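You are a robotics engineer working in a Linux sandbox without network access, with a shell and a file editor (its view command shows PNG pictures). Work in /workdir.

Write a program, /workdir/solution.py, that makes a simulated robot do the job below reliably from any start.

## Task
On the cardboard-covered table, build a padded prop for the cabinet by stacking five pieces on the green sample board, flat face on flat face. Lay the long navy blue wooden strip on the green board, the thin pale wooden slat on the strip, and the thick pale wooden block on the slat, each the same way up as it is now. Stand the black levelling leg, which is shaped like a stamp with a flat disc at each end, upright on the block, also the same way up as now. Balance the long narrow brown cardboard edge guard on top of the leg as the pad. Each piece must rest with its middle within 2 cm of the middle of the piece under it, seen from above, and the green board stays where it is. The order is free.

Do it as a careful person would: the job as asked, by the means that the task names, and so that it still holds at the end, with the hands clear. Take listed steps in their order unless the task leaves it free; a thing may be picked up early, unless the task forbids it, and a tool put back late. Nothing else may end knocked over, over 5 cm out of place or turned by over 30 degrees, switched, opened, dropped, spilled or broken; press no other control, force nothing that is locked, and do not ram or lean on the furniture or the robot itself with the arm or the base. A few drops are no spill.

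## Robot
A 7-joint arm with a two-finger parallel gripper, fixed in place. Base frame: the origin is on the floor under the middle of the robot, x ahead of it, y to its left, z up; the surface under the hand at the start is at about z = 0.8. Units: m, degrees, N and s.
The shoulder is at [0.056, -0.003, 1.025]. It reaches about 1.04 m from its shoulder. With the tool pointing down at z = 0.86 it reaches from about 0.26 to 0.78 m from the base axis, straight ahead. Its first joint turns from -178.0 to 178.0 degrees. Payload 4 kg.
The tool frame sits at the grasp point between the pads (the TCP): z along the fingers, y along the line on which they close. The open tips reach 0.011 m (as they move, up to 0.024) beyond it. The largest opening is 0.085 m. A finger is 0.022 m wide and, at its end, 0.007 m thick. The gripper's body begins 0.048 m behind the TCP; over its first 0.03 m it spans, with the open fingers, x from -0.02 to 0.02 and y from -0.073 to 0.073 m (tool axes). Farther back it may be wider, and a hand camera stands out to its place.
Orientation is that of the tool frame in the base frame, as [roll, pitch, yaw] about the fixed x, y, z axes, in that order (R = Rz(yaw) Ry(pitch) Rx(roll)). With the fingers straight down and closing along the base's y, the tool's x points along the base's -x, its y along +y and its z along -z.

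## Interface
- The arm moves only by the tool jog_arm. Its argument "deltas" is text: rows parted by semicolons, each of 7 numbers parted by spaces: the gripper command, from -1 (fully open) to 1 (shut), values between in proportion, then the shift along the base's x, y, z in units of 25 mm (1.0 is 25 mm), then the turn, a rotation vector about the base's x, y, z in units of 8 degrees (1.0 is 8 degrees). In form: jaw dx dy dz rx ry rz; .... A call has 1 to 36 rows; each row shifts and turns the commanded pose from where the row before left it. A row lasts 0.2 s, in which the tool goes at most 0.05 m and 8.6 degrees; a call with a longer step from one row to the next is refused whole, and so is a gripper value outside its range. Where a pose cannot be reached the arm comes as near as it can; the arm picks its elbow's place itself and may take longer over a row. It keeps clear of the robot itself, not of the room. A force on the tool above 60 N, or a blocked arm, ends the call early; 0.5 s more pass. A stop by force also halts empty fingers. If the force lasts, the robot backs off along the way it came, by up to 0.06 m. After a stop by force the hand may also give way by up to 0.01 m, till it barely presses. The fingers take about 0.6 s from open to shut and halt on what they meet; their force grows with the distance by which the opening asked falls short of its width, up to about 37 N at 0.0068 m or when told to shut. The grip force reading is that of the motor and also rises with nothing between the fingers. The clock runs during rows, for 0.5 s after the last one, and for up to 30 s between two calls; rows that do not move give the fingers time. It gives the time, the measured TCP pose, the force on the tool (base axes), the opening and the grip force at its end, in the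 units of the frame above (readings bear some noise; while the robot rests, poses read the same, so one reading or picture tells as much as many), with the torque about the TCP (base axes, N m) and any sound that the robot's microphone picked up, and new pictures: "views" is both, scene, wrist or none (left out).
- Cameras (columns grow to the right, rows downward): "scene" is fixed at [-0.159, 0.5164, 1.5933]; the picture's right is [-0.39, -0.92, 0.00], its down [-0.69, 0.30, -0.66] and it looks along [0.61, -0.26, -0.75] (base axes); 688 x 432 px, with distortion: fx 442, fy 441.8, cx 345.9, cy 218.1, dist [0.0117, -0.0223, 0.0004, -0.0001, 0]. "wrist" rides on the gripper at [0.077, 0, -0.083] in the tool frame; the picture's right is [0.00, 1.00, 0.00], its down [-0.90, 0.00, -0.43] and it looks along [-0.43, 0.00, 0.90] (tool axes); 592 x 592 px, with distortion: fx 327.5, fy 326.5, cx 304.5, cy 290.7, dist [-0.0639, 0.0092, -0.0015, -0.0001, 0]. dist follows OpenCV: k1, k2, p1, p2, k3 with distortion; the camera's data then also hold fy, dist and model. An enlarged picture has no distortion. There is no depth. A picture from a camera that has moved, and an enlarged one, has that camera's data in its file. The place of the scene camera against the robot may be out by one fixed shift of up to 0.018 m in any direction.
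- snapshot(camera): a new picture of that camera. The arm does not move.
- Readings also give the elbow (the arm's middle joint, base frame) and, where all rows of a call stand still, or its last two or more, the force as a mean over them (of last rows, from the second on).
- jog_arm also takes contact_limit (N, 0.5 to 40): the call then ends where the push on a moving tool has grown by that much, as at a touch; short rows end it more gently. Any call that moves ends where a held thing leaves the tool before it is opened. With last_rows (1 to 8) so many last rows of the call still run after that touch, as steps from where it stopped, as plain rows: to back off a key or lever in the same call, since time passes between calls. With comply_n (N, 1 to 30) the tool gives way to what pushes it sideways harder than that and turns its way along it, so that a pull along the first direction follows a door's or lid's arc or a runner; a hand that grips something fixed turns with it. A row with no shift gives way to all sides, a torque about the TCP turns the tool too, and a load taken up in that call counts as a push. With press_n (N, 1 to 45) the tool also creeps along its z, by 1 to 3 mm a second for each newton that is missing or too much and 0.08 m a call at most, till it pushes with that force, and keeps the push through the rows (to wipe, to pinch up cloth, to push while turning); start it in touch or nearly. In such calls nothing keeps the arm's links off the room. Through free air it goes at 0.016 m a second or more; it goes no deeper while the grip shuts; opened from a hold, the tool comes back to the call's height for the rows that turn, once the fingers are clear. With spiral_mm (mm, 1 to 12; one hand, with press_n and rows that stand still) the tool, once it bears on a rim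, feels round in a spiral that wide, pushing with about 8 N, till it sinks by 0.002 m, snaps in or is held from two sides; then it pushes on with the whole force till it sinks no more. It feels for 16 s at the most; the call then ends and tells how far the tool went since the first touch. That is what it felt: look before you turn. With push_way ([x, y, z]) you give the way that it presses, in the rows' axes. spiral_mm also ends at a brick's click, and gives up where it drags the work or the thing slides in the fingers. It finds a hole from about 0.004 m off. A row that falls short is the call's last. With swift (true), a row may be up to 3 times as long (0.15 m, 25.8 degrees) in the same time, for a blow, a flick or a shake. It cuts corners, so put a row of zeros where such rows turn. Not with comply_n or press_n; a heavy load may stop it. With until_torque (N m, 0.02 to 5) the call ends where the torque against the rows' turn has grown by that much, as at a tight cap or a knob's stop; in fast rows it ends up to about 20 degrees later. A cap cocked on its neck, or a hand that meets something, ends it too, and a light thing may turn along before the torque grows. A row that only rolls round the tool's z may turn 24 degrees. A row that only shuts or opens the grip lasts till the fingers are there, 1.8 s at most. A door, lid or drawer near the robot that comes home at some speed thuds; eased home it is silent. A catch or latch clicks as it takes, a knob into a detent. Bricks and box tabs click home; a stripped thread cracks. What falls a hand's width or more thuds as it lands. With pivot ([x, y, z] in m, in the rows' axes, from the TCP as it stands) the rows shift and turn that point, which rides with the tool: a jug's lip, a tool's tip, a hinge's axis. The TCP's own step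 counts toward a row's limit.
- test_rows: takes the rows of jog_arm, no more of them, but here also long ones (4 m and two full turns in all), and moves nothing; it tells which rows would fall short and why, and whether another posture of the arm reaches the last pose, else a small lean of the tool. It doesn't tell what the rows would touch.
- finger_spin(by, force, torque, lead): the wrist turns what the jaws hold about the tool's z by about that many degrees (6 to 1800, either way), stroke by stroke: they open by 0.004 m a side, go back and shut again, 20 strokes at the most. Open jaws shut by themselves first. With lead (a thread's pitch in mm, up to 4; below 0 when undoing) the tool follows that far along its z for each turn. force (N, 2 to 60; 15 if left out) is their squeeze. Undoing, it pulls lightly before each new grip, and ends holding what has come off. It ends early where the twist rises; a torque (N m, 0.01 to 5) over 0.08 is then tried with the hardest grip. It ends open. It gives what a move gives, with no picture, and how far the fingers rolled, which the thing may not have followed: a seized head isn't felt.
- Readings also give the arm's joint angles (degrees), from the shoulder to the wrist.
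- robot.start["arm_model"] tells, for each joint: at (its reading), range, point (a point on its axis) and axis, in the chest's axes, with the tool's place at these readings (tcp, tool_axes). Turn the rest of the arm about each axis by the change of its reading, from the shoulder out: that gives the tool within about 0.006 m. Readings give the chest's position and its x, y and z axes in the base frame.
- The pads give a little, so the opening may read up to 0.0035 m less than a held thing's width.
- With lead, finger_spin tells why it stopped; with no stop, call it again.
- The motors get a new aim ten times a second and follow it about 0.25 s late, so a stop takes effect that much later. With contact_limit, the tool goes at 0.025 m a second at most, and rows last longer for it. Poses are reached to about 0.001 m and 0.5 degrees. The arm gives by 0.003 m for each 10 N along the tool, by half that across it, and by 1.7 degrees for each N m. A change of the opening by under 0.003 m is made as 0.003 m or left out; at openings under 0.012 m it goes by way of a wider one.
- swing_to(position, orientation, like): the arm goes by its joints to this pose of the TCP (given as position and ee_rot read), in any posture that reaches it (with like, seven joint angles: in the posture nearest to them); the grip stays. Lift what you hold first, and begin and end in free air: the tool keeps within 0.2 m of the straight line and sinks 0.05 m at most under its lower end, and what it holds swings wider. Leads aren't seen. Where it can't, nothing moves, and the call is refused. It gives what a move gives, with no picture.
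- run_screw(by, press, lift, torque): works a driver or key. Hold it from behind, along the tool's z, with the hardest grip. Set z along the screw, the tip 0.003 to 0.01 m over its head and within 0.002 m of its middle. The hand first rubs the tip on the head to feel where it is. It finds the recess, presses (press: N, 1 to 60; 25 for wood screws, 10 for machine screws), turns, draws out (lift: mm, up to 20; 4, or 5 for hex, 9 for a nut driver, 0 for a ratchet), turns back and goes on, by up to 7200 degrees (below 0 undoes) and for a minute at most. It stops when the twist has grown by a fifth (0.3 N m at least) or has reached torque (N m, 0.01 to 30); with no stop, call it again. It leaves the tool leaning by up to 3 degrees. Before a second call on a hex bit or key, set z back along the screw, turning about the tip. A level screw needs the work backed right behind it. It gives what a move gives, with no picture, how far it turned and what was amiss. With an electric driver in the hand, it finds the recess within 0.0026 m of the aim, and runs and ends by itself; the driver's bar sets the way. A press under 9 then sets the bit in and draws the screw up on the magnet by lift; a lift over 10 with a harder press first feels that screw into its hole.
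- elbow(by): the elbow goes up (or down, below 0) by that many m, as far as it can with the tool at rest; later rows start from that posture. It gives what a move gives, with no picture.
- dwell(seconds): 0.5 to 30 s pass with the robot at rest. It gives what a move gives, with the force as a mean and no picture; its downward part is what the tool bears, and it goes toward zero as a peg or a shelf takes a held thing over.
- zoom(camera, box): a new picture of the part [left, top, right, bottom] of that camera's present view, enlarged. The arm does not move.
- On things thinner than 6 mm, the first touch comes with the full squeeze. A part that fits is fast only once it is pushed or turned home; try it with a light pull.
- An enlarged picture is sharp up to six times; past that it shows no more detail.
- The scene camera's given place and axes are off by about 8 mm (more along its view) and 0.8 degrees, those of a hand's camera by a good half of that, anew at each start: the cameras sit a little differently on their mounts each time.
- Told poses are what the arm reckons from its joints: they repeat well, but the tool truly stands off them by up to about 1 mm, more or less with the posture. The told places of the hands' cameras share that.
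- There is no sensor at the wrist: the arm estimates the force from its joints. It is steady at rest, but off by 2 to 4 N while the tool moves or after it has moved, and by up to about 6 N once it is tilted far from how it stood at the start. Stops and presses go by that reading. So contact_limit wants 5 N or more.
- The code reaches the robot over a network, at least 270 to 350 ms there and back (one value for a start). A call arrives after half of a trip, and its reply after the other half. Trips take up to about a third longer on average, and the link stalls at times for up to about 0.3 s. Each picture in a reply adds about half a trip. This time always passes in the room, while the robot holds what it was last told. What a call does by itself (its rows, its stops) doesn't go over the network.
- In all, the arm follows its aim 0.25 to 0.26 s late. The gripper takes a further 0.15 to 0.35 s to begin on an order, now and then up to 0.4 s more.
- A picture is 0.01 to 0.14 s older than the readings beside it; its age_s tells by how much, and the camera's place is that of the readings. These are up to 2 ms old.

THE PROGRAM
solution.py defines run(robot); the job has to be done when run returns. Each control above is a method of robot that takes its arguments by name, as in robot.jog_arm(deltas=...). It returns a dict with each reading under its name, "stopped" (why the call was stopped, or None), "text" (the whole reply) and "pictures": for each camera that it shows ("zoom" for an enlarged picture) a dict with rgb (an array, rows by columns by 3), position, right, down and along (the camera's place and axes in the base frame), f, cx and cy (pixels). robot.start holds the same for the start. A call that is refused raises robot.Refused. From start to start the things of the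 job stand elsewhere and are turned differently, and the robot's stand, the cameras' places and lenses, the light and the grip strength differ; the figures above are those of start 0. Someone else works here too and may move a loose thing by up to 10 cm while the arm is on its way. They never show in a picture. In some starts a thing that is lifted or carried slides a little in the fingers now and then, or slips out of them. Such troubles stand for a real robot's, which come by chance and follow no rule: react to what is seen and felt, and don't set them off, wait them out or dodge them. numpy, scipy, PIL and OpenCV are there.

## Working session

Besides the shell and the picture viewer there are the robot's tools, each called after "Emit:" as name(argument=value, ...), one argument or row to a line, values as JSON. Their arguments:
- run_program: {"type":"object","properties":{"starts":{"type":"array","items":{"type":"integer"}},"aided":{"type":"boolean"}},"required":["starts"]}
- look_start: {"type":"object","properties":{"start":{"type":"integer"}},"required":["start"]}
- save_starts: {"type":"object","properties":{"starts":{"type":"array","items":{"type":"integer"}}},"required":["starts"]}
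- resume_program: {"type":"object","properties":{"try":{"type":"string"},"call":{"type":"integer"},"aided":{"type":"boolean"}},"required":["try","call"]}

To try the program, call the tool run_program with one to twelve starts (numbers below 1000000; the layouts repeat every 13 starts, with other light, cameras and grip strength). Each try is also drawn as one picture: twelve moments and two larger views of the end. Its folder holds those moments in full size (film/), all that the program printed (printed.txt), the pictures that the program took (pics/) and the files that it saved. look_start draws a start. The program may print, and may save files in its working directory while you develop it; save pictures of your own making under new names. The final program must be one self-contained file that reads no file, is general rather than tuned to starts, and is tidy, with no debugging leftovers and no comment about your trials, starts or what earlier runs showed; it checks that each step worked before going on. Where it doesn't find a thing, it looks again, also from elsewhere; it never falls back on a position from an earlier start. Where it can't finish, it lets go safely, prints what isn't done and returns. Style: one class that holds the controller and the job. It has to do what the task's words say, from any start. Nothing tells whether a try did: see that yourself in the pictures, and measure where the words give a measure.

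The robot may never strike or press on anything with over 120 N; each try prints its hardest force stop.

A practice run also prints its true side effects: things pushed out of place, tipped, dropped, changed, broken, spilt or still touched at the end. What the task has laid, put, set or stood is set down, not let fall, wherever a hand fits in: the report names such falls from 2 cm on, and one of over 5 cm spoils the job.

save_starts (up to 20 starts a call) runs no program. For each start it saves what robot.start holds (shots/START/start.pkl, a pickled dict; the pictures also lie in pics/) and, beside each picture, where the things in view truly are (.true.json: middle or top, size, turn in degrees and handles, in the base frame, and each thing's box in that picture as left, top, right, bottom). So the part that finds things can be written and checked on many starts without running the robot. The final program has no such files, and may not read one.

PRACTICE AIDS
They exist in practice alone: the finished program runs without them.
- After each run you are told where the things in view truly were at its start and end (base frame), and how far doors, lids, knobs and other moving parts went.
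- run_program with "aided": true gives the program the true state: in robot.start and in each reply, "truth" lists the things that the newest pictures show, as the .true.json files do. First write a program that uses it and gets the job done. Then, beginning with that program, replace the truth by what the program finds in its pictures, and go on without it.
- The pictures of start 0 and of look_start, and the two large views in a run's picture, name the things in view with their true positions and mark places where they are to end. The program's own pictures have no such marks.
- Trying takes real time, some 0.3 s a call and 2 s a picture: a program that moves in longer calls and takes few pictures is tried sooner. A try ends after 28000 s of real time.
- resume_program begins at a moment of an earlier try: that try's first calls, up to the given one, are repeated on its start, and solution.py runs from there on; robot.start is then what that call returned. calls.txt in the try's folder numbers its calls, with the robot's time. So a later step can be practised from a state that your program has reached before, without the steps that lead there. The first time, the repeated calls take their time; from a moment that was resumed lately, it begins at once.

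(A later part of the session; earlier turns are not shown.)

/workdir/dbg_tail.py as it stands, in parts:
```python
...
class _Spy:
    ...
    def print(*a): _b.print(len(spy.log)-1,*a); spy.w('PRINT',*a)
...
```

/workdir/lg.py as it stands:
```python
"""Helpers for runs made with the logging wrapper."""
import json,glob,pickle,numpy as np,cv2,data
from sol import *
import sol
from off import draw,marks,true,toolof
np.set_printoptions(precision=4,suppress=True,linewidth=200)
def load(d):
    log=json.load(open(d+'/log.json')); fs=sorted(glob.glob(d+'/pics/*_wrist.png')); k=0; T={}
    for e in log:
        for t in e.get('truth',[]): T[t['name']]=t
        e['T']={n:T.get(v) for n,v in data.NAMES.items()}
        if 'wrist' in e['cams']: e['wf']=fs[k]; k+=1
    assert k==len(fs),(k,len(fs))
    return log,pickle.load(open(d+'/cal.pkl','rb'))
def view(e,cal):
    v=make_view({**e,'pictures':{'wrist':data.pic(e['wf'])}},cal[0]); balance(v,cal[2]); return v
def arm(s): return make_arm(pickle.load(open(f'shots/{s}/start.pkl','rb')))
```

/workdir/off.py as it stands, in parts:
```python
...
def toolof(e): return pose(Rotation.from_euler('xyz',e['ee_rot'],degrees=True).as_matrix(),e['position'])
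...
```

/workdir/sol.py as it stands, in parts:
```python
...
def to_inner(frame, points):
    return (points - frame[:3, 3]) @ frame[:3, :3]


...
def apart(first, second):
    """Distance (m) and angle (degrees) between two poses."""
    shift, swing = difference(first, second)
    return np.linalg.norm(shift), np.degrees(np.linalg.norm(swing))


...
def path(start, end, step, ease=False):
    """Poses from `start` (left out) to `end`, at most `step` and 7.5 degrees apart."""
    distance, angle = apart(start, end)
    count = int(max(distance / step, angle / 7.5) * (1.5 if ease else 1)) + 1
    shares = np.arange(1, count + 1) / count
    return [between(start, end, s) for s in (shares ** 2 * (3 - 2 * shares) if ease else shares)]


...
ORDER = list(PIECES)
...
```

Emit:
run_program(
  starts=[127,121,128,116,117,120,118,122,126,119],
  aided=true,
)

```text
start 127: the program ran to its end; ended at 309 s after 107 calls; force stops 0; side effects: none; picture: runs/024_start127/film.png
truly, at the start (base frame, m): filler offcut middle [0.604, 0.36, 0.809], turned -45.0 degrees; sage finish sample middle [0.387, 0.258, 0.806], turned 120.0 degrees; face frame rail middle [0.194, 0.527, 0.809], turned 45.0 degrees; corner block middle [0.498, 0.168, 0.83], turned -45.0 degrees; levelling leg middle [0.479, 0.646, 0.855], turned 158.0 degrees; cardboard edge guard middle [0.423, 0.497, 0.813], turned -77.0 degrees
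truly, at the end (base frame, m): filler offcut middle [0.388, 0.257, 0.821], turned 30.0 degrees; sage finish sample middle [0.387, 0.258, 0.806], turned 120.0 degrees; face frame rail middle [0.388, 0.257, 0.84], turned 120.0 degrees; corner block middle [0.389, 0.258, 0.88], turned 30.0 degrees; levelling leg middle [0.389, 0.257, 0.961], turned 67.0 degrees; cardboard edge guard middle [0.389, 0.257, 1.025], turned -75.0 degrees
truly, parts that move: impact driver trigger slides from 0 (shut) to 8 (open) mm: -0 at the start, -0 to -0 on the way, -0 at the end; impact driver direction switch slides from 0 (shut) to 8 (open) mm: 0 at the start, 0 to 0 on the way, 0 at the end; compact drill direction switch slides from 0 (shut) to 8 (open) mm: 0 at the start, 0 to 0 on the way, 0 at the end; near hanging rail screw slides from 0 (shut) to 8 (open) mm: 0 at the start, 0 to 0 on the way, 0 at the end; compact drill trigger slides from 0 (shut) to 8 (open) mm: -0 at the start, -0 to -0 on the way, -0 at the end
107 The prop is built.
calls 108 real 690 gaps [1, 1, 2, 1, 1]

start 121: the program ran to its end; ended at 324 s after 120 calls; force stops 0; side effects: none; picture: runs/024_start121/film.png
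truly, at the start (base frame, m): filler offcut middle [0.614, 0.272, 0.809], turned -45.0 degrees; sage finish sample middle [0.34, 0.213, 0.806], turned 128.0 degrees; face frame rail middle [0.194, 0.456, 0.809], turned 45.0 degrees; corner block middle [0.496, 0.261, 0.83], turned -45.0 degrees; levelling leg middle [0.588, 0.514, 0.855], turned 42.0 degrees; cardboard edge guard middle [0.4, 0.435, 0.813], turned -77.0 degrees; compact drill direction switch middle [0.492, -0.252, 0.951], slid to 0.0 (shut 0.0, open 0.008); compact drill middle [0.462, -0.287, 0.93], turned -135.0 degrees; compact drill trigger middle [0.478, -0.272, 0.94], slid to -0.0 (shut 0.0, open 0.008); battery pack middle [0.495, -0.255, 0.822], turned -135.0 degrees; impact driver trigger middle [0.714, 0.021, 0.832], slid to -0.0 (shut 0.0, open 0.008); impact driver direction switch middle [0.719, -0.005, 0.835], slid to 0.0 (shut 0.0, open 0.008)
truly, at the end (base frame, m): filler offcut middle [0.341, 0.214, 0.821], turned 38.0 degrees; sage finish sample middle [0.34, 0.213, 0.806], turned 128.0 degrees; face frame rail middle [0.342, 0.213, 0.84], turned 128.0 degrees; corner block middle [0.341, 0.214, 0.88], turned 38.0 degrees; levelling leg middle [0.341, 0.215, 0.961], turned 102.0 degrees; cardboard edge guard middle [0.342, 0.214, 1.025], turned -82.0 degrees
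truly, parts that move: compact drill direction switch slides from 0 (shut) to 8 (open) mm: 0 at the start, 0 to 0 on the way, 0 at the end; compact drill trigger slides from 0 (shut) to 8 (open) mm: -0 at the start, -0 to -0 on the way, -0 at the end; impact driver trigger slides from 0 (shut) to 8 (open) mm: -0 at the start, -0 to -0 on the way, -0 at the end; impact driver direction switch slides from 0 (shut) to 8 (open) mm: 0 at the start, 0 to 0 on the way, 0 at the end; near hanging rail screw slides from 0 (shut) to 8 (open) mm: 0 at the start, 0 to 0 on the way, 0 at the end
69 Looking again: the leg has shifted too far in the fingers.
120 The prop is built.
calls 121 real 737 gaps [1, 2, 1, 1, 1]

start 128: the program ran to its end; ended at 307 s after 113 calls; force stops 0; side effects: none; picture: runs/024_start128/film.png
truly, at the start (base frame, m): filler offcut middle [0.654, 0.301, 0.809], turned -45.0 degrees; sage finish sample middle [0.377, 0.269, 0.806], turned -10.0 degrees; face frame rail middle [0.23, 0.492, 0.809], turned 45.0 degrees; corner block middle [0.617, 0.214, 0.83], turned -45.0 degrees; levelling leg middle [0.555, 0.592, 0.855], turned 166.0 degrees; cardboard edge guard middle [0.473, 0.446, 0.813], turned -77.0 degrees; small hardware box middle [0.196, 0.688, 0.849], turned -63.0 degrees
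truly, at the end (base frame, m): filler offcut middle [0.378, 0.27, 0.821], turned -100.0 degrees; sage finish sample middle [0.377, 0.269, 0.806], turned -10.0 degrees; face frame rail middle [0.379, 0.27, 0.84], turned -10.0 degrees; corner block middle [0.379, 0.269, 0.88], turned -100.0 degrees; levelling leg middle [0.379, 0.271, 0.961], turned -129.0 degrees; cardboard edge guard middle [0.38, 0.272, 1.025], turned -70.0 degrees
truly, parts that move: impact driver trigger slides from 0 (shut) to 8 (open) mm: -0 at the start, -0 to -0 on the way, -0 at the end; impact driver direction switch slides from 0 (shut) to 8 (open) mm: 0 at the start, 0 to 0 on the way, 0 at the end; near hanging rail screw slides from 0 (shut) to 8 (open) mm: 0 at the start, 0 to 0 on the way, 0 at the end; compact drill direction switch slides from 0 (shut) to 8 (open) mm: 0 at the start, 0 to 0 on the way, 0 at the end
9 park block
113 The prop is built.
calls 114 real 696 gaps [2, 1, 1, 1, 1]

start 116: the program ran to its end; ended at 281 s after 108 calls; force stops 0; side effects: none; picture: runs/024_start116/film.png
truly, at the start (base frame, m): filler offcut middle [0.563, 0.269, 0.809], turned -45.0 degrees; sage finish sample middle [0.304, 0.259, 0.806], turned 10.0 degrees; face frame rail middle [0.194, 0.456, 0.809], turned 45.0 degrees; corner block middle [0.457, 0.224, 0.83], turned -45.0 degrees; levelling leg middle [0.537, 0.555, 0.855], turned 162.0 degrees; cardboard edge guard middle [0.399, 0.435, 0.813], turned -77.0 degrees
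truly, at the end (base frame, m): filler offcut middle [0.304, 0.258, 0.821], turned -80.0 degrees; sage finish sample middle [0.304, 0.259, 0.806], turned 10.0 degrees; face frame rail middle [0.304, 0.259, 0.84], turned 10.0 degrees; corner block middle [0.303, 0.259, 0.88], turned -80.0 degrees; levelling leg middle [0.302, 0.259, 0.961], turned -144.0 degrees; cardboard edge guard middle [0.302, 0.257, 1.025], turned -80.0 degrees
truly, parts that move: impact driver trigger slides from 0 (shut) to 8 (open) mm: -0 at the start, -0 to -0 on the way, -0 at the end; impact driver direction switch slides from 0 (shut) to 8 (open) mm: 0 at the start, 0 to 0 on the way, 0 at the end
81 Looking again: the guard is not where it was.
108 The prop is built.
calls 109 real 655 gaps [1, 1, 2, 1, 2]

start 117: the program ran to its end; ended at 304 s after 101 calls; force stops 0; side effects: none; picture: runs/024_start117/film.png
truly, at the start (base frame, m): filler offcut middle [0.561, 0.241, 0.809], turned -45.0 degrees; sage finish sample middle [0.397, 0.166, 0.806], turned 38.0 degrees; face frame rail middle [0.194, 0.456, 0.809], turned 45.0 degrees; corner block middle [0.537, 0.113, 0.83], turned -45.0 degrees; levelling leg middle [0.593, 0.54, 0.855], turned -126.0 degrees; cardboard edge guard middle [0.399, 0.435, 0.813], turned -77.0 degrees; small hardware box middle [0.16, 0.653, 0.849], turned -63.0 degrees; small hardware box middle [0.33, 0.703, 0.847], turned -23.0 degrees
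truly, at the end (base frame, m): filler offcut middle [0.398, 0.165, 0.821], turned -53.0 degrees; sage finish sample middle [0.397, 0.166, 0.806], turned 38.0 degrees; face frame rail middle [0.398, 0.165, 0.84], turned 38.0 degrees; corner block middle [0.398, 0.164, 0.88], turned -53.0 degrees; levelling leg middle [0.397, 0.163, 0.961], turned -65.0 degrees; cardboard edge guard middle [0.396, 0.163, 1.025], turned -83.0 degrees
truly, parts that move: near hanging rail screw slides from 0 (shut) to 8 (open) mm: 0 at the start, 0 to 0 on the way, 0 at the end; impact driver trigger slides from 0 (shut) to 8 (open) mm: -0 at the start, -0 to -0 on the way, -0 at the end; impact driver direction switch slides from 0 (shut) to 8 (open) mm: 0 at the start, 0 to 0 on the way, 0 at the end; compact drill trigger slides from 0 (shut) to 8 (open) mm: -0 at the start, -0 to -0 on the way, -0 at the end; compact drill direction switch slides from 0 (shut) to 8 (open) mm: 0 at the start, 0 to 0 on the way, 0 at the end
101 The prop is built.
calls 102 real 739 gaps [1, 1, 2, 1, 2]

start 120: the program ran to its end; ended at 343 s after 129 calls; force stops 0; side effects: none; picture: runs/024_start120/film.png
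truly, at the start (base frame, m): filler offcut middle [0.574, 0.362, 0.809], turned -45.0 degrees; sage finish sample middle [0.436, 0.254, 0.806], turned 127.0 degrees; face frame rail middle [0.194, 0.527, 0.809], turned 45.0 degrees; corner block middle [0.537, 0.184, 0.83], turned -45.0 degrees; levelling leg middle [0.496, 0.662, 0.855], turned 155.0 degrees; cardboard edge guard middle [0.399, 0.506, 0.813], turned -77.0 degrees; compact drill direction switch middle [0.492, -0.181, 0.951], slid to 0.0 (shut 0.0, open 0.008); compact drill middle [0.463, -0.216, 0.93], turned -135.0 degrees; compact drill trigger middle [0.478, -0.201, 0.94], slid to -0.0 (shut 0.0, open 0.008)
truly, at the end (base frame, m): filler offcut middle [0.437, 0.255, 0.821], turned 37.0 degrees; sage finish sample middle [0.436, 0.254, 0.806], turned 127.0 degrees; face frame rail middle [0.437, 0.255, 0.84], turned 127.0 degrees; corner block middle [0.437, 0.255, 0.88], turned -143.0 degrees; levelling leg middle [0.437, 0.255, 0.961], turned 70.0 degrees; cardboard edge guard middle [0.437, 0.256, 1.025], turned -84.0 degrees
truly, parts that move: compact drill direction switch slides from 0 (shut) to 8 (open) mm: 0 at the start, 0 to 0 on the way, 0 at the end; compact drill trigger slides from 0 (shut) to 8 (open) mm: -0 at the start, -0 to -0 on the way, -0 at the end; near hanging rail screw slides from 0 (shut) to 8 (open) mm: 0 at the start, 0 to 0 on the way, 0 at the end; impact driver trigger slides from 0 (shut) to 8 (open) mm: -0 at the start, -0 to -0 on the way, -0 at the end; impact driver direction switch slides from 0 (shut) to 8 (open) mm: 0 at the start, 0 to 0 on the way, 0 at the end
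7 park block
104 Looking again: the guard slipped out of the fingers.
129 The prop is built.
calls 130 real 785 gaps [2, 1, 2, 1, 1]

start 118: the program ran to its end; ended at 286 s after 112 calls; force stops 0; side effects: none; picture: runs/024_start118/film.png
truly, at the start (base frame, m): filler offcut middle [0.63, 0.299, 0.809], turned -45.0 degrees; sage finish sample middle [0.344, 0.287, 0.806], turned -154.0 degrees; face frame rail middle [0.23, 0.492, 0.809], turned 45.0 degrees; corner block middle [0.57, 0.181, 0.83], turned -45.0 degrees; levelling leg middle [0.53, 0.666, 0.855], turned -33.0 degrees; cardboard edge guard middle [0.435, 0.47, 0.813], turned -77.0 degrees
truly, at the end (base frame, m): filler offcut middle [0.345, 0.287, 0.821], turned -64.0 degrees; sage finish sample middle [0.344, 0.287, 0.806], turned -154.0 degrees; face frame rail middle [0.346, 0.287, 0.84], turned 26.0 degrees; corner block middle [0.347, 0.288, 0.88], turned -64.0 degrees; levelling leg middle [0.347, 0.287, 0.961], turned 21.0 degrees; cardboard edge guard middle [0.347, 0.288, 1.025], turned -79.0 degrees
truly, parts that move: compact drill direction switch slides from 0 (shut) to 8 (open) mm: 0 at the start, 0 to 0 on the way, 0 at the end; compact drill trigger slides from 0 (shut) to 8 (open) mm: -0 at the start, -0 to -0 on the way, -0 at the end; impact driver trigger slides from 0 (shut) to 8 (open) mm: -0 at the start, -0 to -0 on the way, -0 at the end; impact driver direction switch slides from 0 (shut) to 8 (open) mm: 0 at the start, 0 to 0 on the way, 0 at the end
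51 Looking again: the block slipped out of the fingers.
112 The prop is built.
calls 113 real 709 gaps [1, 1, 1, 2, 0]

start 122: the program ran to its end; ended at 325 s after 119 calls; force stops 0; side effects: none; picture: runs/024_start122/film.png
truly, at the start (base frame, m): filler offcut middle [0.629, 0.335, 0.809], turned -45.0 degrees; sage finish sample middle [0.326, 0.302, 0.806], turned 25.0 degrees; face frame rail middle [0.23, 0.492, 0.809], turned 45.0 degrees; corner block middle [0.527, 0.123, 0.83], turned -45.0 degrees; levelling leg middle [0.593, 0.574, 0.855], turned 151.0 degrees; cardboard edge guard middle [0.435, 0.47, 0.813], turned -77.0 degrees
truly, at the end (base frame, m): filler offcut middle [0.325, 0.303, 0.821], turned -65.0 degrees; sage finish sample middle [0.326, 0.302, 0.806], turned 25.0 degrees; face frame rail middle [0.325, 0.302, 0.84], turned 25.0 degrees; corner block middle [0.326, 0.301, 0.88], turned -66.0 degrees; levelling leg middle [0.323, 0.301, 0.961], turned -142.0 degrees; cardboard edge guard middle [0.322, 0.301, 1.025], turned -82.0 degrees
truly, parts that move: impact driver trigger slides from 0 (shut) to 8 (open) mm: -0 at the start, -0 to -0 on the way, -0 at the end; impact driver direction switch slides from 0 (shut) to 8 (open) mm: 0 at the start, 0 to 0 on the way, 0 at the end
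92 Looking again: the guard slipped out of the fingers.
119 The prop is built.
calls 120 real 755 gaps [1, 0, 1, 2, 1]

start 126: the program ran to its end; ended at 250 s after 95 calls; force stops 0; side effects: none; picture: runs/024_start126/film.png
truly, at the start (base frame, m): filler offcut middle [0.619, 0.265, 0.809], turned -45.0 degrees; sage finish sample middle [0.359, 0.209, 0.806], turned 96.0 degrees; face frame rail middle [0.194, 0.456, 0.809], turned 45.0 degrees; corner block middle [0.486, 0.135, 0.83], turned -45.0 degrees; levelling leg middle [0.48, 0.616, 0.855], turned -164.0 degrees; cardboard edge guard middle [0.418, 0.393, 0.813], turned -77.0 degrees
truly, at the end (base frame, m): filler offcut middle [0.36, 0.21, 0.821], turned -84.0 degrees; sage finish sample middle [0.359, 0.209, 0.806], turned 96.0 degrees; face frame rail middle [0.36, 0.211, 0.84], turned 6.0 degrees; corner block middle [0.361, 0.211, 0.88], turned -84.0 degrees; levelling leg middle [0.36, 0.212, 0.961], turned -146.0 degrees; cardboard edge guard middle [0.36, 0.213, 1.025], turned -70.0 degrees
truly, parts that move: near hanging rail screw slides from 0 (shut) to 8 (open) mm: 0 at the start, 0 to 0 on the way, 0 at the end; impact driver trigger slides from 0 (shut) to 8 (open) mm: -0 at the start, -0 to -0 on the way, -0 at the end; impact driver direction switch slides from 0 (shut) to 8 (open) mm: 0 at the start, 0 to 0 on the way, 0 at the end; compact drill direction switch slides from 0 (shut) to 8 (open) mm: 0 at the start, 0 to 0 on the way, 0 at the end; compact drill trigger slides from 0 (shut) to 8 (open) mm: -0 at the start, -0 to -0 on the way, -0 at the end
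95 The prop is built.
calls 96 real 614 gaps [1, 1, 1, 2, 0]

start 119: the program ran to its end; ended at 417 s after 126 calls; force stops 0; side effects: levelling leg tipped; cleat tipped; cleat on the floor; levelling leg was dropped, not set down; picture: runs/024_start119/film.png
truly, at the start (base frame, m): filler offcut middle [0.633, 0.258, 0.809], turned -45.0 degrees; sage finish sample middle [0.472, 0.086, 0.806], turned -38.0 degrees; face frame rail middle [0.23, 0.421, 0.809], turned 45.0 degrees; corner block middle [0.613, 0.155, 0.83], turned -45.0 degrees; levelling leg middle [0.604, 0.499, 0.855], turned 137.0 degrees; cardboard edge guard middle [0.435, 0.4, 0.813], turned -77.0 degrees
truly, at the end (base frame, m): filler offcut middle [0.473, 0.084, 0.821], turned -128.0 degrees; sage finish sample middle [0.472, 0.086, 0.806], turned -38.0 degrees; face frame rail middle [0.474, 0.084, 0.84], turned -38.0 degrees; levelling leg middle [0.507, 0.393, 0.832], turned -101.0 degrees; cardboard edge guard middle [0.431, 0.399, 0.813], turned -78.0 degrees; compact drill direction switch middle [0.528, -0.287, 0.951], slid to 0.0 (shut 0.0, open 0.008); compact drill middle [0.498, -0.322, 0.93], turned -135.0 degrees; battery pack middle [0.53, -0.29, 0.822], turned -135.0 degrees; impact driver direction switch middle [0.754, -0.04, 0.835], slid to 0.0 (shut 0.0, open 0.008); impact driver trigger middle [0.75, -0.014, 0.832], slid to -0.0 (shut 0.0, open 0.008); impact driver middle [0.746, 0.01, 0.832], turned 125.0 degrees
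truly, parts that move: near hanging rail screw slides from 0 (shut) to 8 (open) mm: 0 at the start, 0 to 0 on the way, 0 at the end; impact driver trigger slides from 0 (shut) to 8 (open) mm: -0 at the start, -0 to -0 on the way, -0 at the end; impact driver direction switch slides from 0 (shut) to 8 (open) mm: 0 at the start, 0 to 0 on the way, 0 at the end; compact drill direction switch slides from 0 (shut) to 8 (open) mm: 0 at the start, 0 to 0 on the way, 0 at the end; compact drill trigger slides from 0 (shut) to 8 (open) mm: -0 at the start, -0 to -0 on the way, -0 at the end
14 park block
96 Looking again: there is nothing under the leg.
98 Looking again: the leg slipped out of the fingers.
126 Stopping: not found: block.
126 Not done: the block is not on the slat; the leg is not on the block; the guard is not on the leg.
calls 127 real 954 gaps [2, 0, 77]
```

```bash
cd /workdir && cat cut.sh; sh cut.sh 024_start119 55 104 | cut -c1-260
```

```text
# cut.sh run from to : trace lines between two call numbers, shortened
awk -v a=$2 -v b=$3 '$1==a&&$2~/[a-z]/{p=1} $1==b&&$2~/[a-z]/{p=0} p' runs/$1/trace.txt | sed -e 's/np.float64//g' -e 's/the force on the tool changed.*/touch/' -e 's/; the commanded.*//' -e 's/, / /g' -e 's/  */ /g' | cut -c1-200
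55 pick 157.4 [0.2297 0.4213 0.8211] [-179.9 0.2 -45.2] J [67 36 -1 103 1 41 -114] F [-0.8 0.2 0.2] 0.0852 0.0 
56 pick/set_opening 159.8 [0.23 0.4211 0.8216] [180.0 -0.1 -45.3] J [68 36 -1 103 1 42 -114] F [0.2 0.0 -1.2] 0.06 33.0 PIC
57 carry/move/glide 161.8 [0.2301 0.4214 0.9024] [180.0 -0.1 -45.3] J [68 28 0 98 0 54 -114] F [0.1 -0.3 -1.9] 0.06 32.7 PIC
 held1 True slat m0.98/1.00 s25/25 at [0.2301 0.4215 0.8897] tilt 0.1 moved [0.1 0.1 0.2] err [ 0.1 0.5 -0.3] 90
58 carry/move/glide 164.4 [0.3455 0.2607 0.9016] [179.9 -0.2 -84.5] J [52 21 12 110 -6 49 -121] F [0.4 -0.3 -2.4] 0.06 32.7 
59 carry/move/glide 166.7 [0.4465 0.1223 0.9024] [-179.7 -0.1 -118.7] J [35 24 24 108 -11 51 -125] F [0.0 -0.3 -1.4] 0.06 32.8 
60 carry/move/glide 168.1 [0.473 0.0844 0.9021] [180.0 0.1 -128.1] J [30 26 26 105 -14 53 -126] F [-1.0 1.0 -1.5] 0.06 32.8 PIC
 held1 True slat m0.98/1.00 s26/26 at [0.4729 0.0848 0.8836] tilt 0.0 moved [-0.3 0.4 -5.8] err [-0.1 0.8 -0.4] 90
 fit1 strip m0.85/0.94 s13/15 at [0.4735 0.0847 0.8202] tilt 0.1 moved [-0.1 0.1 -0.1] err [ 0.5 0.7 -0.8] 0
61 lower/move/glide 169.6 [0.4739 0.0851 0.8827] [180.0 0.1 -128.1] J [30 28 25 106 -15 50 -125] F [-0.3 0.6 -1.5] 0.06 33.4 
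62 lower 174.1 [0.4743 0.0842 0.8587] [-180.0 0.0 -128.0] J [29 30 25 108 -17 46 -123] F [-0.1 -1.5 0.4] 0.06 33.5 stopped in row 18: touch
63 let_go/set_opening 175.7 [0.4743 0.0842 0.8588] [-180.0 0.0 -128.0] J [29 30 25 108 -17 46 -123] F [-0.2 -1.3 0.2] 0.0852 0.2 
64 move/glide 177.6 [0.4739 0.0839 0.9589] [-179.9 0.0 -128.0] J [32 21 28 99 -11 62 -128] F [-0.4 0.2 -0.9] 0.0852 0.0 PIC
 fit1 slat m0.98/1.00 s31/31 at [0.4739 0.0843 0.8407] tilt 0.0 moved [ 0.3 -0.4 0.5] err [-0.1 0.3 0.7] 90
PLAN block: block(r0.38 yaw-90 lean0 > r0.42 yaw-140 lean-0 z0.850 up0.03 c0.0/0.5)
65 pick/approach/swing/rise/glide 180.5 [0.4734 0.0845 1.1396] [-180.0 0.0 -128.0] J [32 15 30 73 -8 94 -132] F [-0.4 -0.8 -1.3] 0.0852 0.0 
66 pick/approach/swing 183.7 [0.339 0.2574 1.1398] [-180.0 0.0 -47.4] J [42 9 0 79 0 92 -90] F [1.0 -0.9 0.0] 0.0852 0.1 
67 pick/approach/set_opening 185.5 [0.3391 0.2575 1.1398] [-180.0 0.0 -47.4] J [42 9 0 79 0 92 -90] F [0.9 -0.9 0.0] 0.0703 0.0 
68 pick/approach/move/glide 188.2 [0.3395 0.2572 0.9458] [179.9 0.0 -47.4] J [42 16 -1 107 0 57 -90] F [-0.1 -1.1 0.1] 0.0703 0.1 PIC
 fit1 block m0.98/1.00 s27/27 at [0.3393 0.2576 0.8274] tilt 0.0 moved [-0.2 0.2 -0.2] err [ 0.3 0.6 -2.6] 0
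69 pick/approach/move/glide 189.6 [0.34 0.2576 0.9215] [-179.8 0.0 -46.9] J [42 18 -1 110 0 52 -90] F [0.8 -0.3 -0.3] 0.0703 0.1 PIC
 fit1 block m0.98/1.00 s26/26 at [0.339 0.2578 0.8273] tilt 0.1 moved [-0.3 0.3 -0.1] err [ 0. 0.8 -2.7] 0
70 pick/approach/move/glide 191.3 [0.3385 0.2578 0.8859] [180.0 0.0 -47.5] J [42 22 -1 113 0 46 -90] F [-0.3 0.2 0.4] 0.0703 0.1 PIC
 fit1 block m0.98/1.00 s25/25 at [0.339 0.2577 0.8276] tilt 0.1 moved [-0. -0.1 0.3] err [-0. 0.7 -2.4] 0
71 pick/approach/move/glide 192.7 [0.3385 0.2578 0.8859] [180.0 0.0 -47.5] J [42 22 -1 113 0 45 -90] F [-0.4 0.0 0.5] 0.0703 0.1 
72 pick 195.7 [0.3389 0.258 0.8454] [180.0 0.0 -47.0] J [42 26 -1 116 0 38 -90] F [0.4 -0.1 0.5] 0.0703 0.1 
73 pick/set_opening 197.8 [0.3391 0.2581 0.8458] [-179.9 -0.2 -47.1] J [42 26 0 116 1 38 -90] F [0.0 -0.6 -0.1] 0.0439 33.2 PIC
74 carry/move/glide 199.9 [0.3394 0.2581 0.9289] [-179.9 -0.2 -47.0] J [42 18 0 109 0 53 -90] F [-0.8 -0.6 -2.1] 0.0439 33.2 PIC
 held1 True block m0.89/0.95 s22/22 at [0.3396 0.2581 0.9108] tilt 0.1 moved [0.1 0.1 0.1] err [-0.4 1.1 -2.2] 0
75 carry/move/glide 202.6 [0.4026 0.1761 0.9287] [-179.9 -0.3 -85.3] J [36 18 11 108 -4 54 -108] F [0.1 0.8 -1.8] 0.0439 32.8 
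76 carry/move/glide 205.1 [0.4676 0.0919 0.929] [-179.9 0.0 -124.1] J [28 22 22 103 -10 56 -127] F [-0.6 0.7 -1.2] 0.0439 33.2 
77 carry/move/glide 206.3 [0.4742 0.0842 0.929] [-179.9 0.0 -128.0] J [28 23 23 102 -10 57 -129] F [0.7 0.5 -0.1] 0.0439 32.6 PIC
 held1 True block m0.98/1.00 s22/22 at [0.4739 0.0843 0.9111] tilt 0.1 moved [-0.3 0.3 0.1] err [ 0.9 1.3 -1.9] 0
 fit1 slat m0.97/1.00 s15/15 at [0.4738 0.0842 0.8408] tilt 0.0 moved [-0.1 -0.1 0.1] err [-0.2 0.2 0.8] 90
78 lower/move/glide 207.7 [0.4739 0.0843 0.9228] [-179.9 0.0 -127.5] J [28 24 22 102 -11 56 -128] F [-0.7 -0.7 -0.8] 0.0439 32.6 
79 lower 213.0 [0.4741 0.0844 0.8958] [-179.9 0.0 -128.0] J [27 26 22 105 -12 51 -128] F [-0.6 0.5 0.0] 0.0439 32.4 stopped in row 22: touch
80 let_go/set_opening 214.8 [0.4741 0.0844 0.8958] [-179.9 0.0 -128.0] J [27 26 22 105 -12 51 -128] F [-0.5 0.6 -0.1] 0.0701 0.0 
81 move/glide 216.7 [0.4738 0.085 0.9957] [-179.9 0.0 -128.0] J [29 19 24 95 -8 68 -131] F [-0.3 -0.4 0.5] 0.0701 0.1 PIC
 fit1 block m0.98/1.00 s27/27 at [0.4737 0.084 0.8782] tilt 0.0 moved [-0.3 -0.3 0.4] err [ 0.7 1. -1.8] 0
PLAN leg: leg(r0.73 yaw-18 lean66 > r0.42 yaw-56 lean66 z0.908 up0.03 c0.5/1.0)
82 pick/approach/swing/rise/glide 219.9 [0.4741 0.0842 1.1399] [-179.9 0.0 -128.0] J [29 15 25 72 -6 94 -133] F [0.5 0.7 -0.4] 0.0701 0.1 
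83 pick/approach/swing 230.5 [0.4644 0.3724 1.13] [-179.8 -66.0 24.5] J [63 6 4 121 -77 -32 58] F [0.7 -1.4 0.7] 0.0701 0.1 
84 pick/approach/set_opening 232.1 [0.4644 0.3724 1.1303] [-179.8 -66.1 24.4] J [63 6 4 121 -77 -32 58] F [0.5 -1.4 0.6] 0.0852 0.0 
85 pick/approach/move/glide 235.2 [0.5172 0.46 0.9111] [-179.8 -66.1 24.4] J [56 43 -5 117 -44 -52 18] F [0.2 -1.1 1.9] 0.0852 0.2 PIC
 fit1 leg m0.98/1.00 s21/21 at [0.6061 0.4995 0.8536] tilt 0.1 moved [ 0.7 -0.7 1.1] err [ 2.1 0.5 -1.4] 0
86 pick/approach/move/glide 236.9 [0.5513 0.4746 0.8963] [179.8 -66.0 24.6] J [54 47 -4 111 -42 -50 18] F [0.7 -1.8 1.1] 0.0852 0.0 PIC
 fit1 leg m0.95/0.98 s23/23 at [0.6053 0.4992 0.8542] tilt 0.1 moved [-0.8 -0.2 0.6] err [ 1.3 0.2 -0.8] 0
87 pick/approach/move/glide 238.4 [0.5502 0.4741 0.8971] [179.9 -66.1 24.6] J [54 47 -4 111 -42 -50 18] F [0.5 -1.1 1.6] 0.0852 0.0 
88 pick 242.6 [0.6004 0.4964 0.8727] [179.9 -66.1 24.6] J [52 53 -2 101 -39 -45 20] F [0.1 -1.4 0.5] 0.0852 0.1 
89 pick/set_opening 245.2 [0.6001 0.4965 0.873] [179.8 -66.1 24.7] J [52 53 -2 101 -39 -45 20] F [0.1 -1.4 0.7] 0.0348 32.5 PIC
90 carry/move/glide 247.7 [0.5992 0.4969 1.0078] [179.9 -66.1 24.6] J [55 37 2 99 -56 -31 38] F [0.0 -1.6 -1.2] 0.0348 33.2 PIC
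 held1 True leg m0.90/0.97 s10/10 at [0.606 0.4997 0.988 ] tilt 0.2 moved [ 1.5 0.4 -1.1] err [ 2. 0.7 -2. ] 0
91 carry/move/glide 249.6 [0.5689 0.3996 1.0083] [179.8 -66.3 8.8] J [61 33 5 109 -72 -44 39] F [-0.6 -1.3 -0.7] 0.0352 32.6 
92 carry/move/glide 251.8 [0.5141 0.2295 1.0077] [-179.9 -66.1 -20.3] J [65 29 7 118 -97 -62 38] F [0.1 -1.3 0.4] 0.0352 32.8 
93 carry/move/glide 253.8 [0.4684 0.0895 1.0076] [180.0 -65.5 -43.6] J [62 26 10 123 -111 -69 35] F [0.4 0.9 1.5] 0.0352 33.1 
94 carry/move/glide 255.1 [0.4686 0.09 1.0072] [179.4 -65.9 -43.0] J [62 26 10 123 -111 -69 34] F [0.4 -0.1 0.2] 0.0352 33.0 PIC
 held6 True leg m0.49/0.73 s4/7 at [0.4701 0.0888 0.9779] tilt 6.0 moved [-3.6 4. -9.5] err [-6.9 5.8 11.9] 24
95 lower/move/glide 256.7 [0.4701 0.0864 1.0071] [179.8 -72.0 -43.8] J [64 31 11 124 -108 -72 28] F [-1.2 -1.2 0.1] 0.0352 32.2 
96 lower 263.2 [0.4707 0.088 0.9735] [179.8 -71.9 -43.8] J [64 36 11 125 -107 -70 22] F [-0.2 -0.6 0.3] 0.0352 32.8 heard: thud thud 
PRINT Looking again: there is nothing under the leg.
97 clear_hand/glide 264.6 [0.47 0.0877 1.0072] [180.0 -71.9 -44.0] J [64 31 11 124 -108 -72 28] F [-0.1 -1.3 -0.4] 0.0352 33.3 
98 clear_hand/glide 267.4 [0.5499 0.338 1.0082] [177.7 -68.7 0.4] J [65 32 7 114 -80 -53 37] F [-0.7 -1.5 1.3] 0.0089 2.4 stopped in row 10: the held thing left the tool
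PRINT Looking again: the leg slipped out of the fingers.
99 clear_hand/let_go/set_opening 269.3 [0.5499 0.3381 1.0082] [177.7 -68.7 0.2] J [65 32 7 113 -80 -53 37] F [-0.4 -2.2 0.3] 0.0852 0.2 
100 clear_hand 271.5 [0.4846 0.3404 1.0332] [177.6 -68.7 0.3] J [72 27 4 117 -88 -60 40] F [0.7 -2.1 0.5] 0.0852 0.1 
101 take_stock/tour/swing/rise/glide 273.4 [0.485 0.341 1.1303] [177.8 -68.6 0.1] J [71 17 3 109 -98 -62 61] F [-0.1 -1.3 -0.3] 0.0852 0.0 
102 take_stock/tour/swing 281.7 [0.3768 0.3866 1.1898] [-179.9 -25.9 30.7] J [59 8 2 77 11 72 -28] F [1.2 -0.2 -0.2] 0.0852 0.0 
103 take_stock/tour 283.1 [0.3764 0.3866 1.1902] [-179.9 -26.5 30.7] J [59 8 2 77 12 71 -28] F [0.7 -0.8 -0.3] 0.0852 0.1 PIC
```

View /workdir/runs/024_start119/film.png

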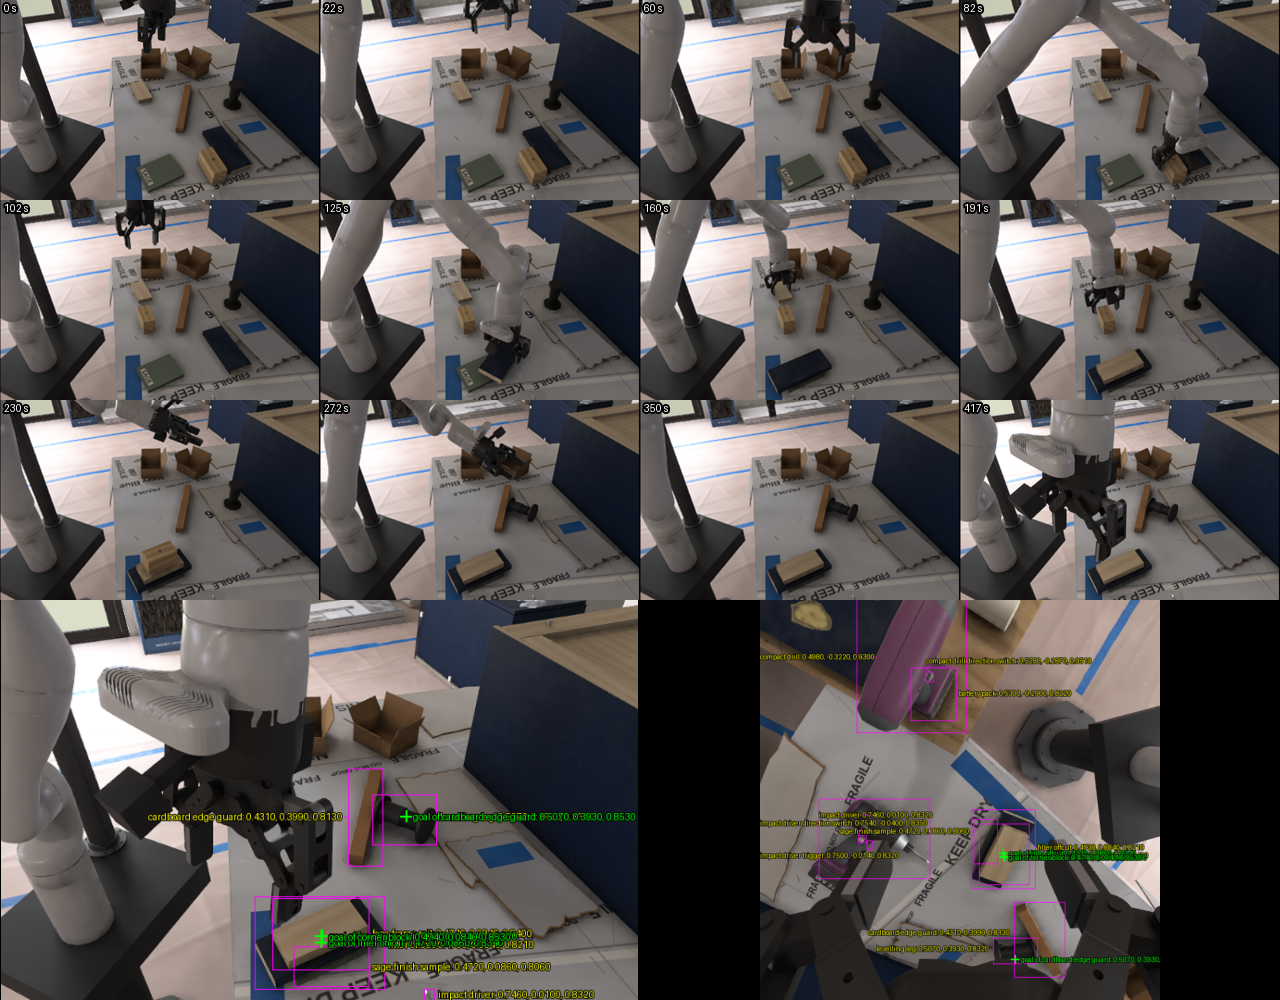

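```bash
cd /workdir && cat t20.py; OMP_NUM_THREADS=1 python3 t20.py 024_start119 leg 89,90,94 0.55 2>&1 | tail -5; cat > t26.py <<'EOF'
from lg import *
import os
rows=[]
for d in sorted(glob.glob('runs/01[0-9]_*')+glob.glob('runs/02*')):
    if not os.path.exists(d+'/log.json'): continue
    L=json.load(open(d+'/log.json')); base=None; prev=None
    for e in L:
        T={t['name']:t for t in e.get('truth',[])}
        if e['grasp_force']<3: base=None; continue
        if not T: continue
        tool=toolof(e)
        near=[(np.linalg.norm(np.array(t['centre'])-tool[:3,3]),n,t) for n,v in data.NAMES.items() for t in [T.get(v)] if t]
        if not near: continue
        _,n,t=min(near,key=lambda x:x[0])
        if _>0.07: continue
        loc=to_inner(tool,np.array(t['centre'])); tilt=abs(t['tilt']-(90 if n=='slat' else 0))
        if base is None: base=(n,loc,tilt,tool); prev=base; continue
        if n!=base[0]: continue
        dz=(tool[:3,:3]@(loc-prev[1])); 
        if np.linalg.norm(dz)>0.003 or abs(tilt-prev[2])>3: rows.append((n,d[5:],e['n'],e['tag'][:18],(dz*1000).round(),(tool[:3,:3]@(loc-base[1])*1000).round(),prev[2],tilt,round(apart(tool,prev[3])[0],2)))
        prev=(n,loc,tilt,tool)
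for n in ORDER:
    R=[r for r in rows if r[0]==n]
    if not R: continue
    print(n,len(R),'step drop',np.percentile([-r[4][2] for r in R],[50,90,100]),'total',np.percentile([-r[5][2] for r in R],[50,90,100]),'tilt',np.percentile([r[7] for r in R],[50,90,100]))
    for r in sorted(R,key=lambda r:-r[7])[:(30 if n=='leg' else 4)]: print('   ',*r[1:])
EOF
OMP_NUM_THREADS=1 python3 t26.py
```

```text
from lg import *
import sys
d=sys.argv[1]; name=sys.argv[2]; ks=list(map(int,sys.argv[3].split(',')))
L,cal=load(d); tiles=[]
for k in ks:
    e=L[k]; v=view(e,cal); T=true(name,e['T'][name])
    others={m:true(m,x) for m,x in e['T'].items() if x and m!=name}
    pts,nrm=outline(name,T,v,others)
    px=project(v,to_outer(T,PIECES[name].points)); px=px[(px>-50).all(1)&(px<650).all(1)]
    c=np.clip(px,0,592).mean(0); r=max(60,np.ptp(np.clip(px,0,592),axis=0).max()/2+25); S=600/(2*r)
    M=np.array([[S,0,-(c[0]-r)*S],[0,S,-(c[1]-r)*S]])
    g=float(sys.argv[4]) if len(sys.argv)>4 else 1
    im=cv2.warpAffine((255*(v.rgb/255.)**g).astype(np.uint8),M,(600,600),flags=cv2.INTER_CUBIC)[...,::-1].copy()
    if len(pts):
        off,pix=find_edges(name,v,pts,nrm,0.004)
        for p,n,o in zip(pts,nrm,off):
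            a=project(v,p[None])[0]@M[:,:2].T+M[:,2]; cv2.circle(im,tuple(a.astype(int)),2,(0,255,0) if np.isfinite(o) else (0,0,255),-1)
            if np.isfinite(o):
                b=project(v,(p+n*o)[None])[0]@M[:,:2].T+M[:,2]; cv2.circle(im,tuple(b.astype(int)),2,(0,255,255),-1)
    cv2.putText(im,str(k),(5,20),0,.7,(255,0,255),2); tiles.append(im)
while len(tiles)%3: tiles.append(0*tiles[0])
cv2.imwrite('v/t20.png',np.vstack([np.hstack(tiles[i:i+3]) for i in range(0,len(tiles),3)]))
          ~~~~^^^
  File "/workdir/lg.py", line 8, in load
    log=json.load(open(d+'/log.json')); fs=sorted(glob.glob(d+'/pics/*_wrist.png')); k=0; T={}
                  ~~~~^^^^^^^^^^^^^^^
FileNotFoundError: [Errno 2] No such file or directory: '024_start119/log.json'
strip 25 step drop [ 4.  7. 21.] total [4. 7. 7.] tilt [0. 1. 7.]
    013_start7 36 carry/carry/move [ 0. -1. -0.] [-0. -0. -0.] 13 7 0.06
    013_start7 37 carry/carry/move [ 0. -0. -1.] [-0. -0. -1.] 7 2 0.06
    013_start7 16 carry/move [-0.  0. -6.] [-0.  0. -6.] 0 1 0.09
    024_start120 34 carry/move/glide [ 1.  0. -6.] [ 1.  0. -7.] 0 1 0.12
slat 15 step drop [ 6.  17.4 26. ] total [ 6.   9.6 10. ] tilt [0. 1. 1.]
    013_start6 55 carry/carry/move [-0. -0. -9.] [-0.  0. -9.] 0 1 0.4
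    021_start120 48 carry/move [-0. -1. -5.] [  0.  -1. -10.] 0 1 0.36
    021_start124 41 carry/move [-0. -0. -9.] [  0.  -0. -10.] 0 1 0.2
    022_start132 56 lower/move [ 0. -0. -7.] [-0. -0. -7.] 0 1 0.02
block 25 step drop [ 5. 19. 40.] total [ 4. 21. 40.] tilt [ 1. 60. 88.]
    018_start3 29 clear_hand [ 14. -14. -40.] [ 15. -13. -40.] 90 88 0.0
    013_start3 27 carry/carry/move [  6. -10. -27.] [  6. -10. -27.] 90 69 0.32
    013_start3 24 carry/move [-1.  0. -1.] [-1.  0. -1.] 0 60 0.05
    018_start3 25 carry/move [ 0. -0.  0.] [ 0. -0.  0.] 0 60 0.05
leg 38 step drop [ 0. 13. 49.] total [ 1.  19.5 49. ] tilt [11. 45. 92.]
    022_start130 85 carry/move [  2.   7. -49.] [  2.   7. -49.] 91 92 0.05
    013_start6 100 carry/carry/move [-0. -0. -2.] [ 0. -1. -2.] 95 90 0.31
    013_start0 81 carry/carry/move [-1. -0. -0.] [-1. -0. -1.] 104 58 0.12
    013_start1 69 carry/move [ 0.  1. -0.] [ 0.  1. -0.] 0 45 0.05
    018_start1 69 carry/move [-0.  0. -0.] [-0.  0. -0.] 0 45 0.05
    018_start21 62 carry/move [-1.  0. -1.] [-1.  0. -1.] 0 45 0.05
    022_start120 108 carry/move [ 1. -1. -0.] [ 1. -0. -0.] 93 36 0.12
    018_start21 132 carry/carry/move [ 1. -0.  1.] [-0.  0.  0.] 91 31 0.19
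    018_start1 109 carry/carry/move [ 1. -0.  0.] [ 0. -0.  0.] 94 27 0.19
    021_start120 99 carry/move [ 0. -0. -1.] [ 0. -1. -0.] 93 26 0.11
    022_start130 124 carry/move [-1.  0.  0.] [ 1. -2.  0.] 92 26 0.24
    022_start135 70 carry/move [-13. -13. -13.] [-13. -13. -13.] 0 26 0.14
    022_start130 63 carry/move [ 18.   9. -28.] [ 18.   9. -28.] 0 25 0.13
    024_start119 91 carry/move/glide [  6.   1. -24.] [  6.   1. -23.] 0 24 0.1
    024_start121 69 carry/move/glide [ -9. -13. -13.] [ -9. -13. -13.] 0 22 0.14
    024_start119 95 lower/move/glide [-1. -0. -0.] [  6.  -5. -23.] 24 18 0.0
    022_start133 137 carry/move [ 2. -7. -9.] [ 2. -7. -9.] 4 16 0.14
    018_start2 134 carry/carry/move [ 0. -1. -1.] [ 0. -0. -0.] 91 15 0.37
    022_start132 86 carry/move [ -4.  -3. -13.] [ -4.  -3. -13.] 0 12 0.14
    021_start120 76 carry/move [ -2.  -4. -13.] [ -2.  -4. -13.] 0 10 0.14
    021_start120 77 carry/move [-0.  1. -0.] [  0.  -2. -13.] 10 4 0.41
    022_start130 125 carry/move [ 0. -1. -0.] [ 1. -2. -0.] 26 4 0.06
    022_start137 79 carry/move [-0. -1. -0.] [0. 0. 0.] 8 4 0.38
    018_start2 135 carry/carry/move [ 0. -0. -0.] [ 1. -1. -0.] 15 2 0.08
    018_start21 133 carry/carry/move [-1. -0. -1.] [-1. -0. -0.] 31 2 0.09
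    022_start135 72 carry/move [0. 1. 1.] [  7.  -8. -18.] 26 2 0.38
    011_start18 60 carry/move [-1. -1. -6.] [-1. -1. -6.] 0 1 0.36
    013_start0 82 carry/carry/move [ 0. -0.  1.] [ 0. -1. -0.] 58 1 0.14
    013_start6 114 carry/carry/move [ 1.  1. -1.] [ 0.  1. -2.] 95 1 0.34
    013_start9 98 carry/carry/move [ 1. -0.  0.] [1. 0. 1.] 95 1 0.24
guard 6 step drop [ 4.  9. 14.] total [ 4.  9. 14.] tilt [0.  0.5 1. ]
    024_start117 93 carry/move/glide [-0. -1. -3.] [-0. -1. -3.] 1 1 0.27
    018_start18 133 carry/carry/move [ 1.  0. -4.] [ 1.  0. -4.] 0 0 0.24
    021_start112 87 carry/move [ 0.  0. -4.] [ 0.  0. -4.] 0 0 0.24
    021_start121 75 carry/move [-0. -0. -3.] [-0. -0. -3.] 0 0 0.24
```

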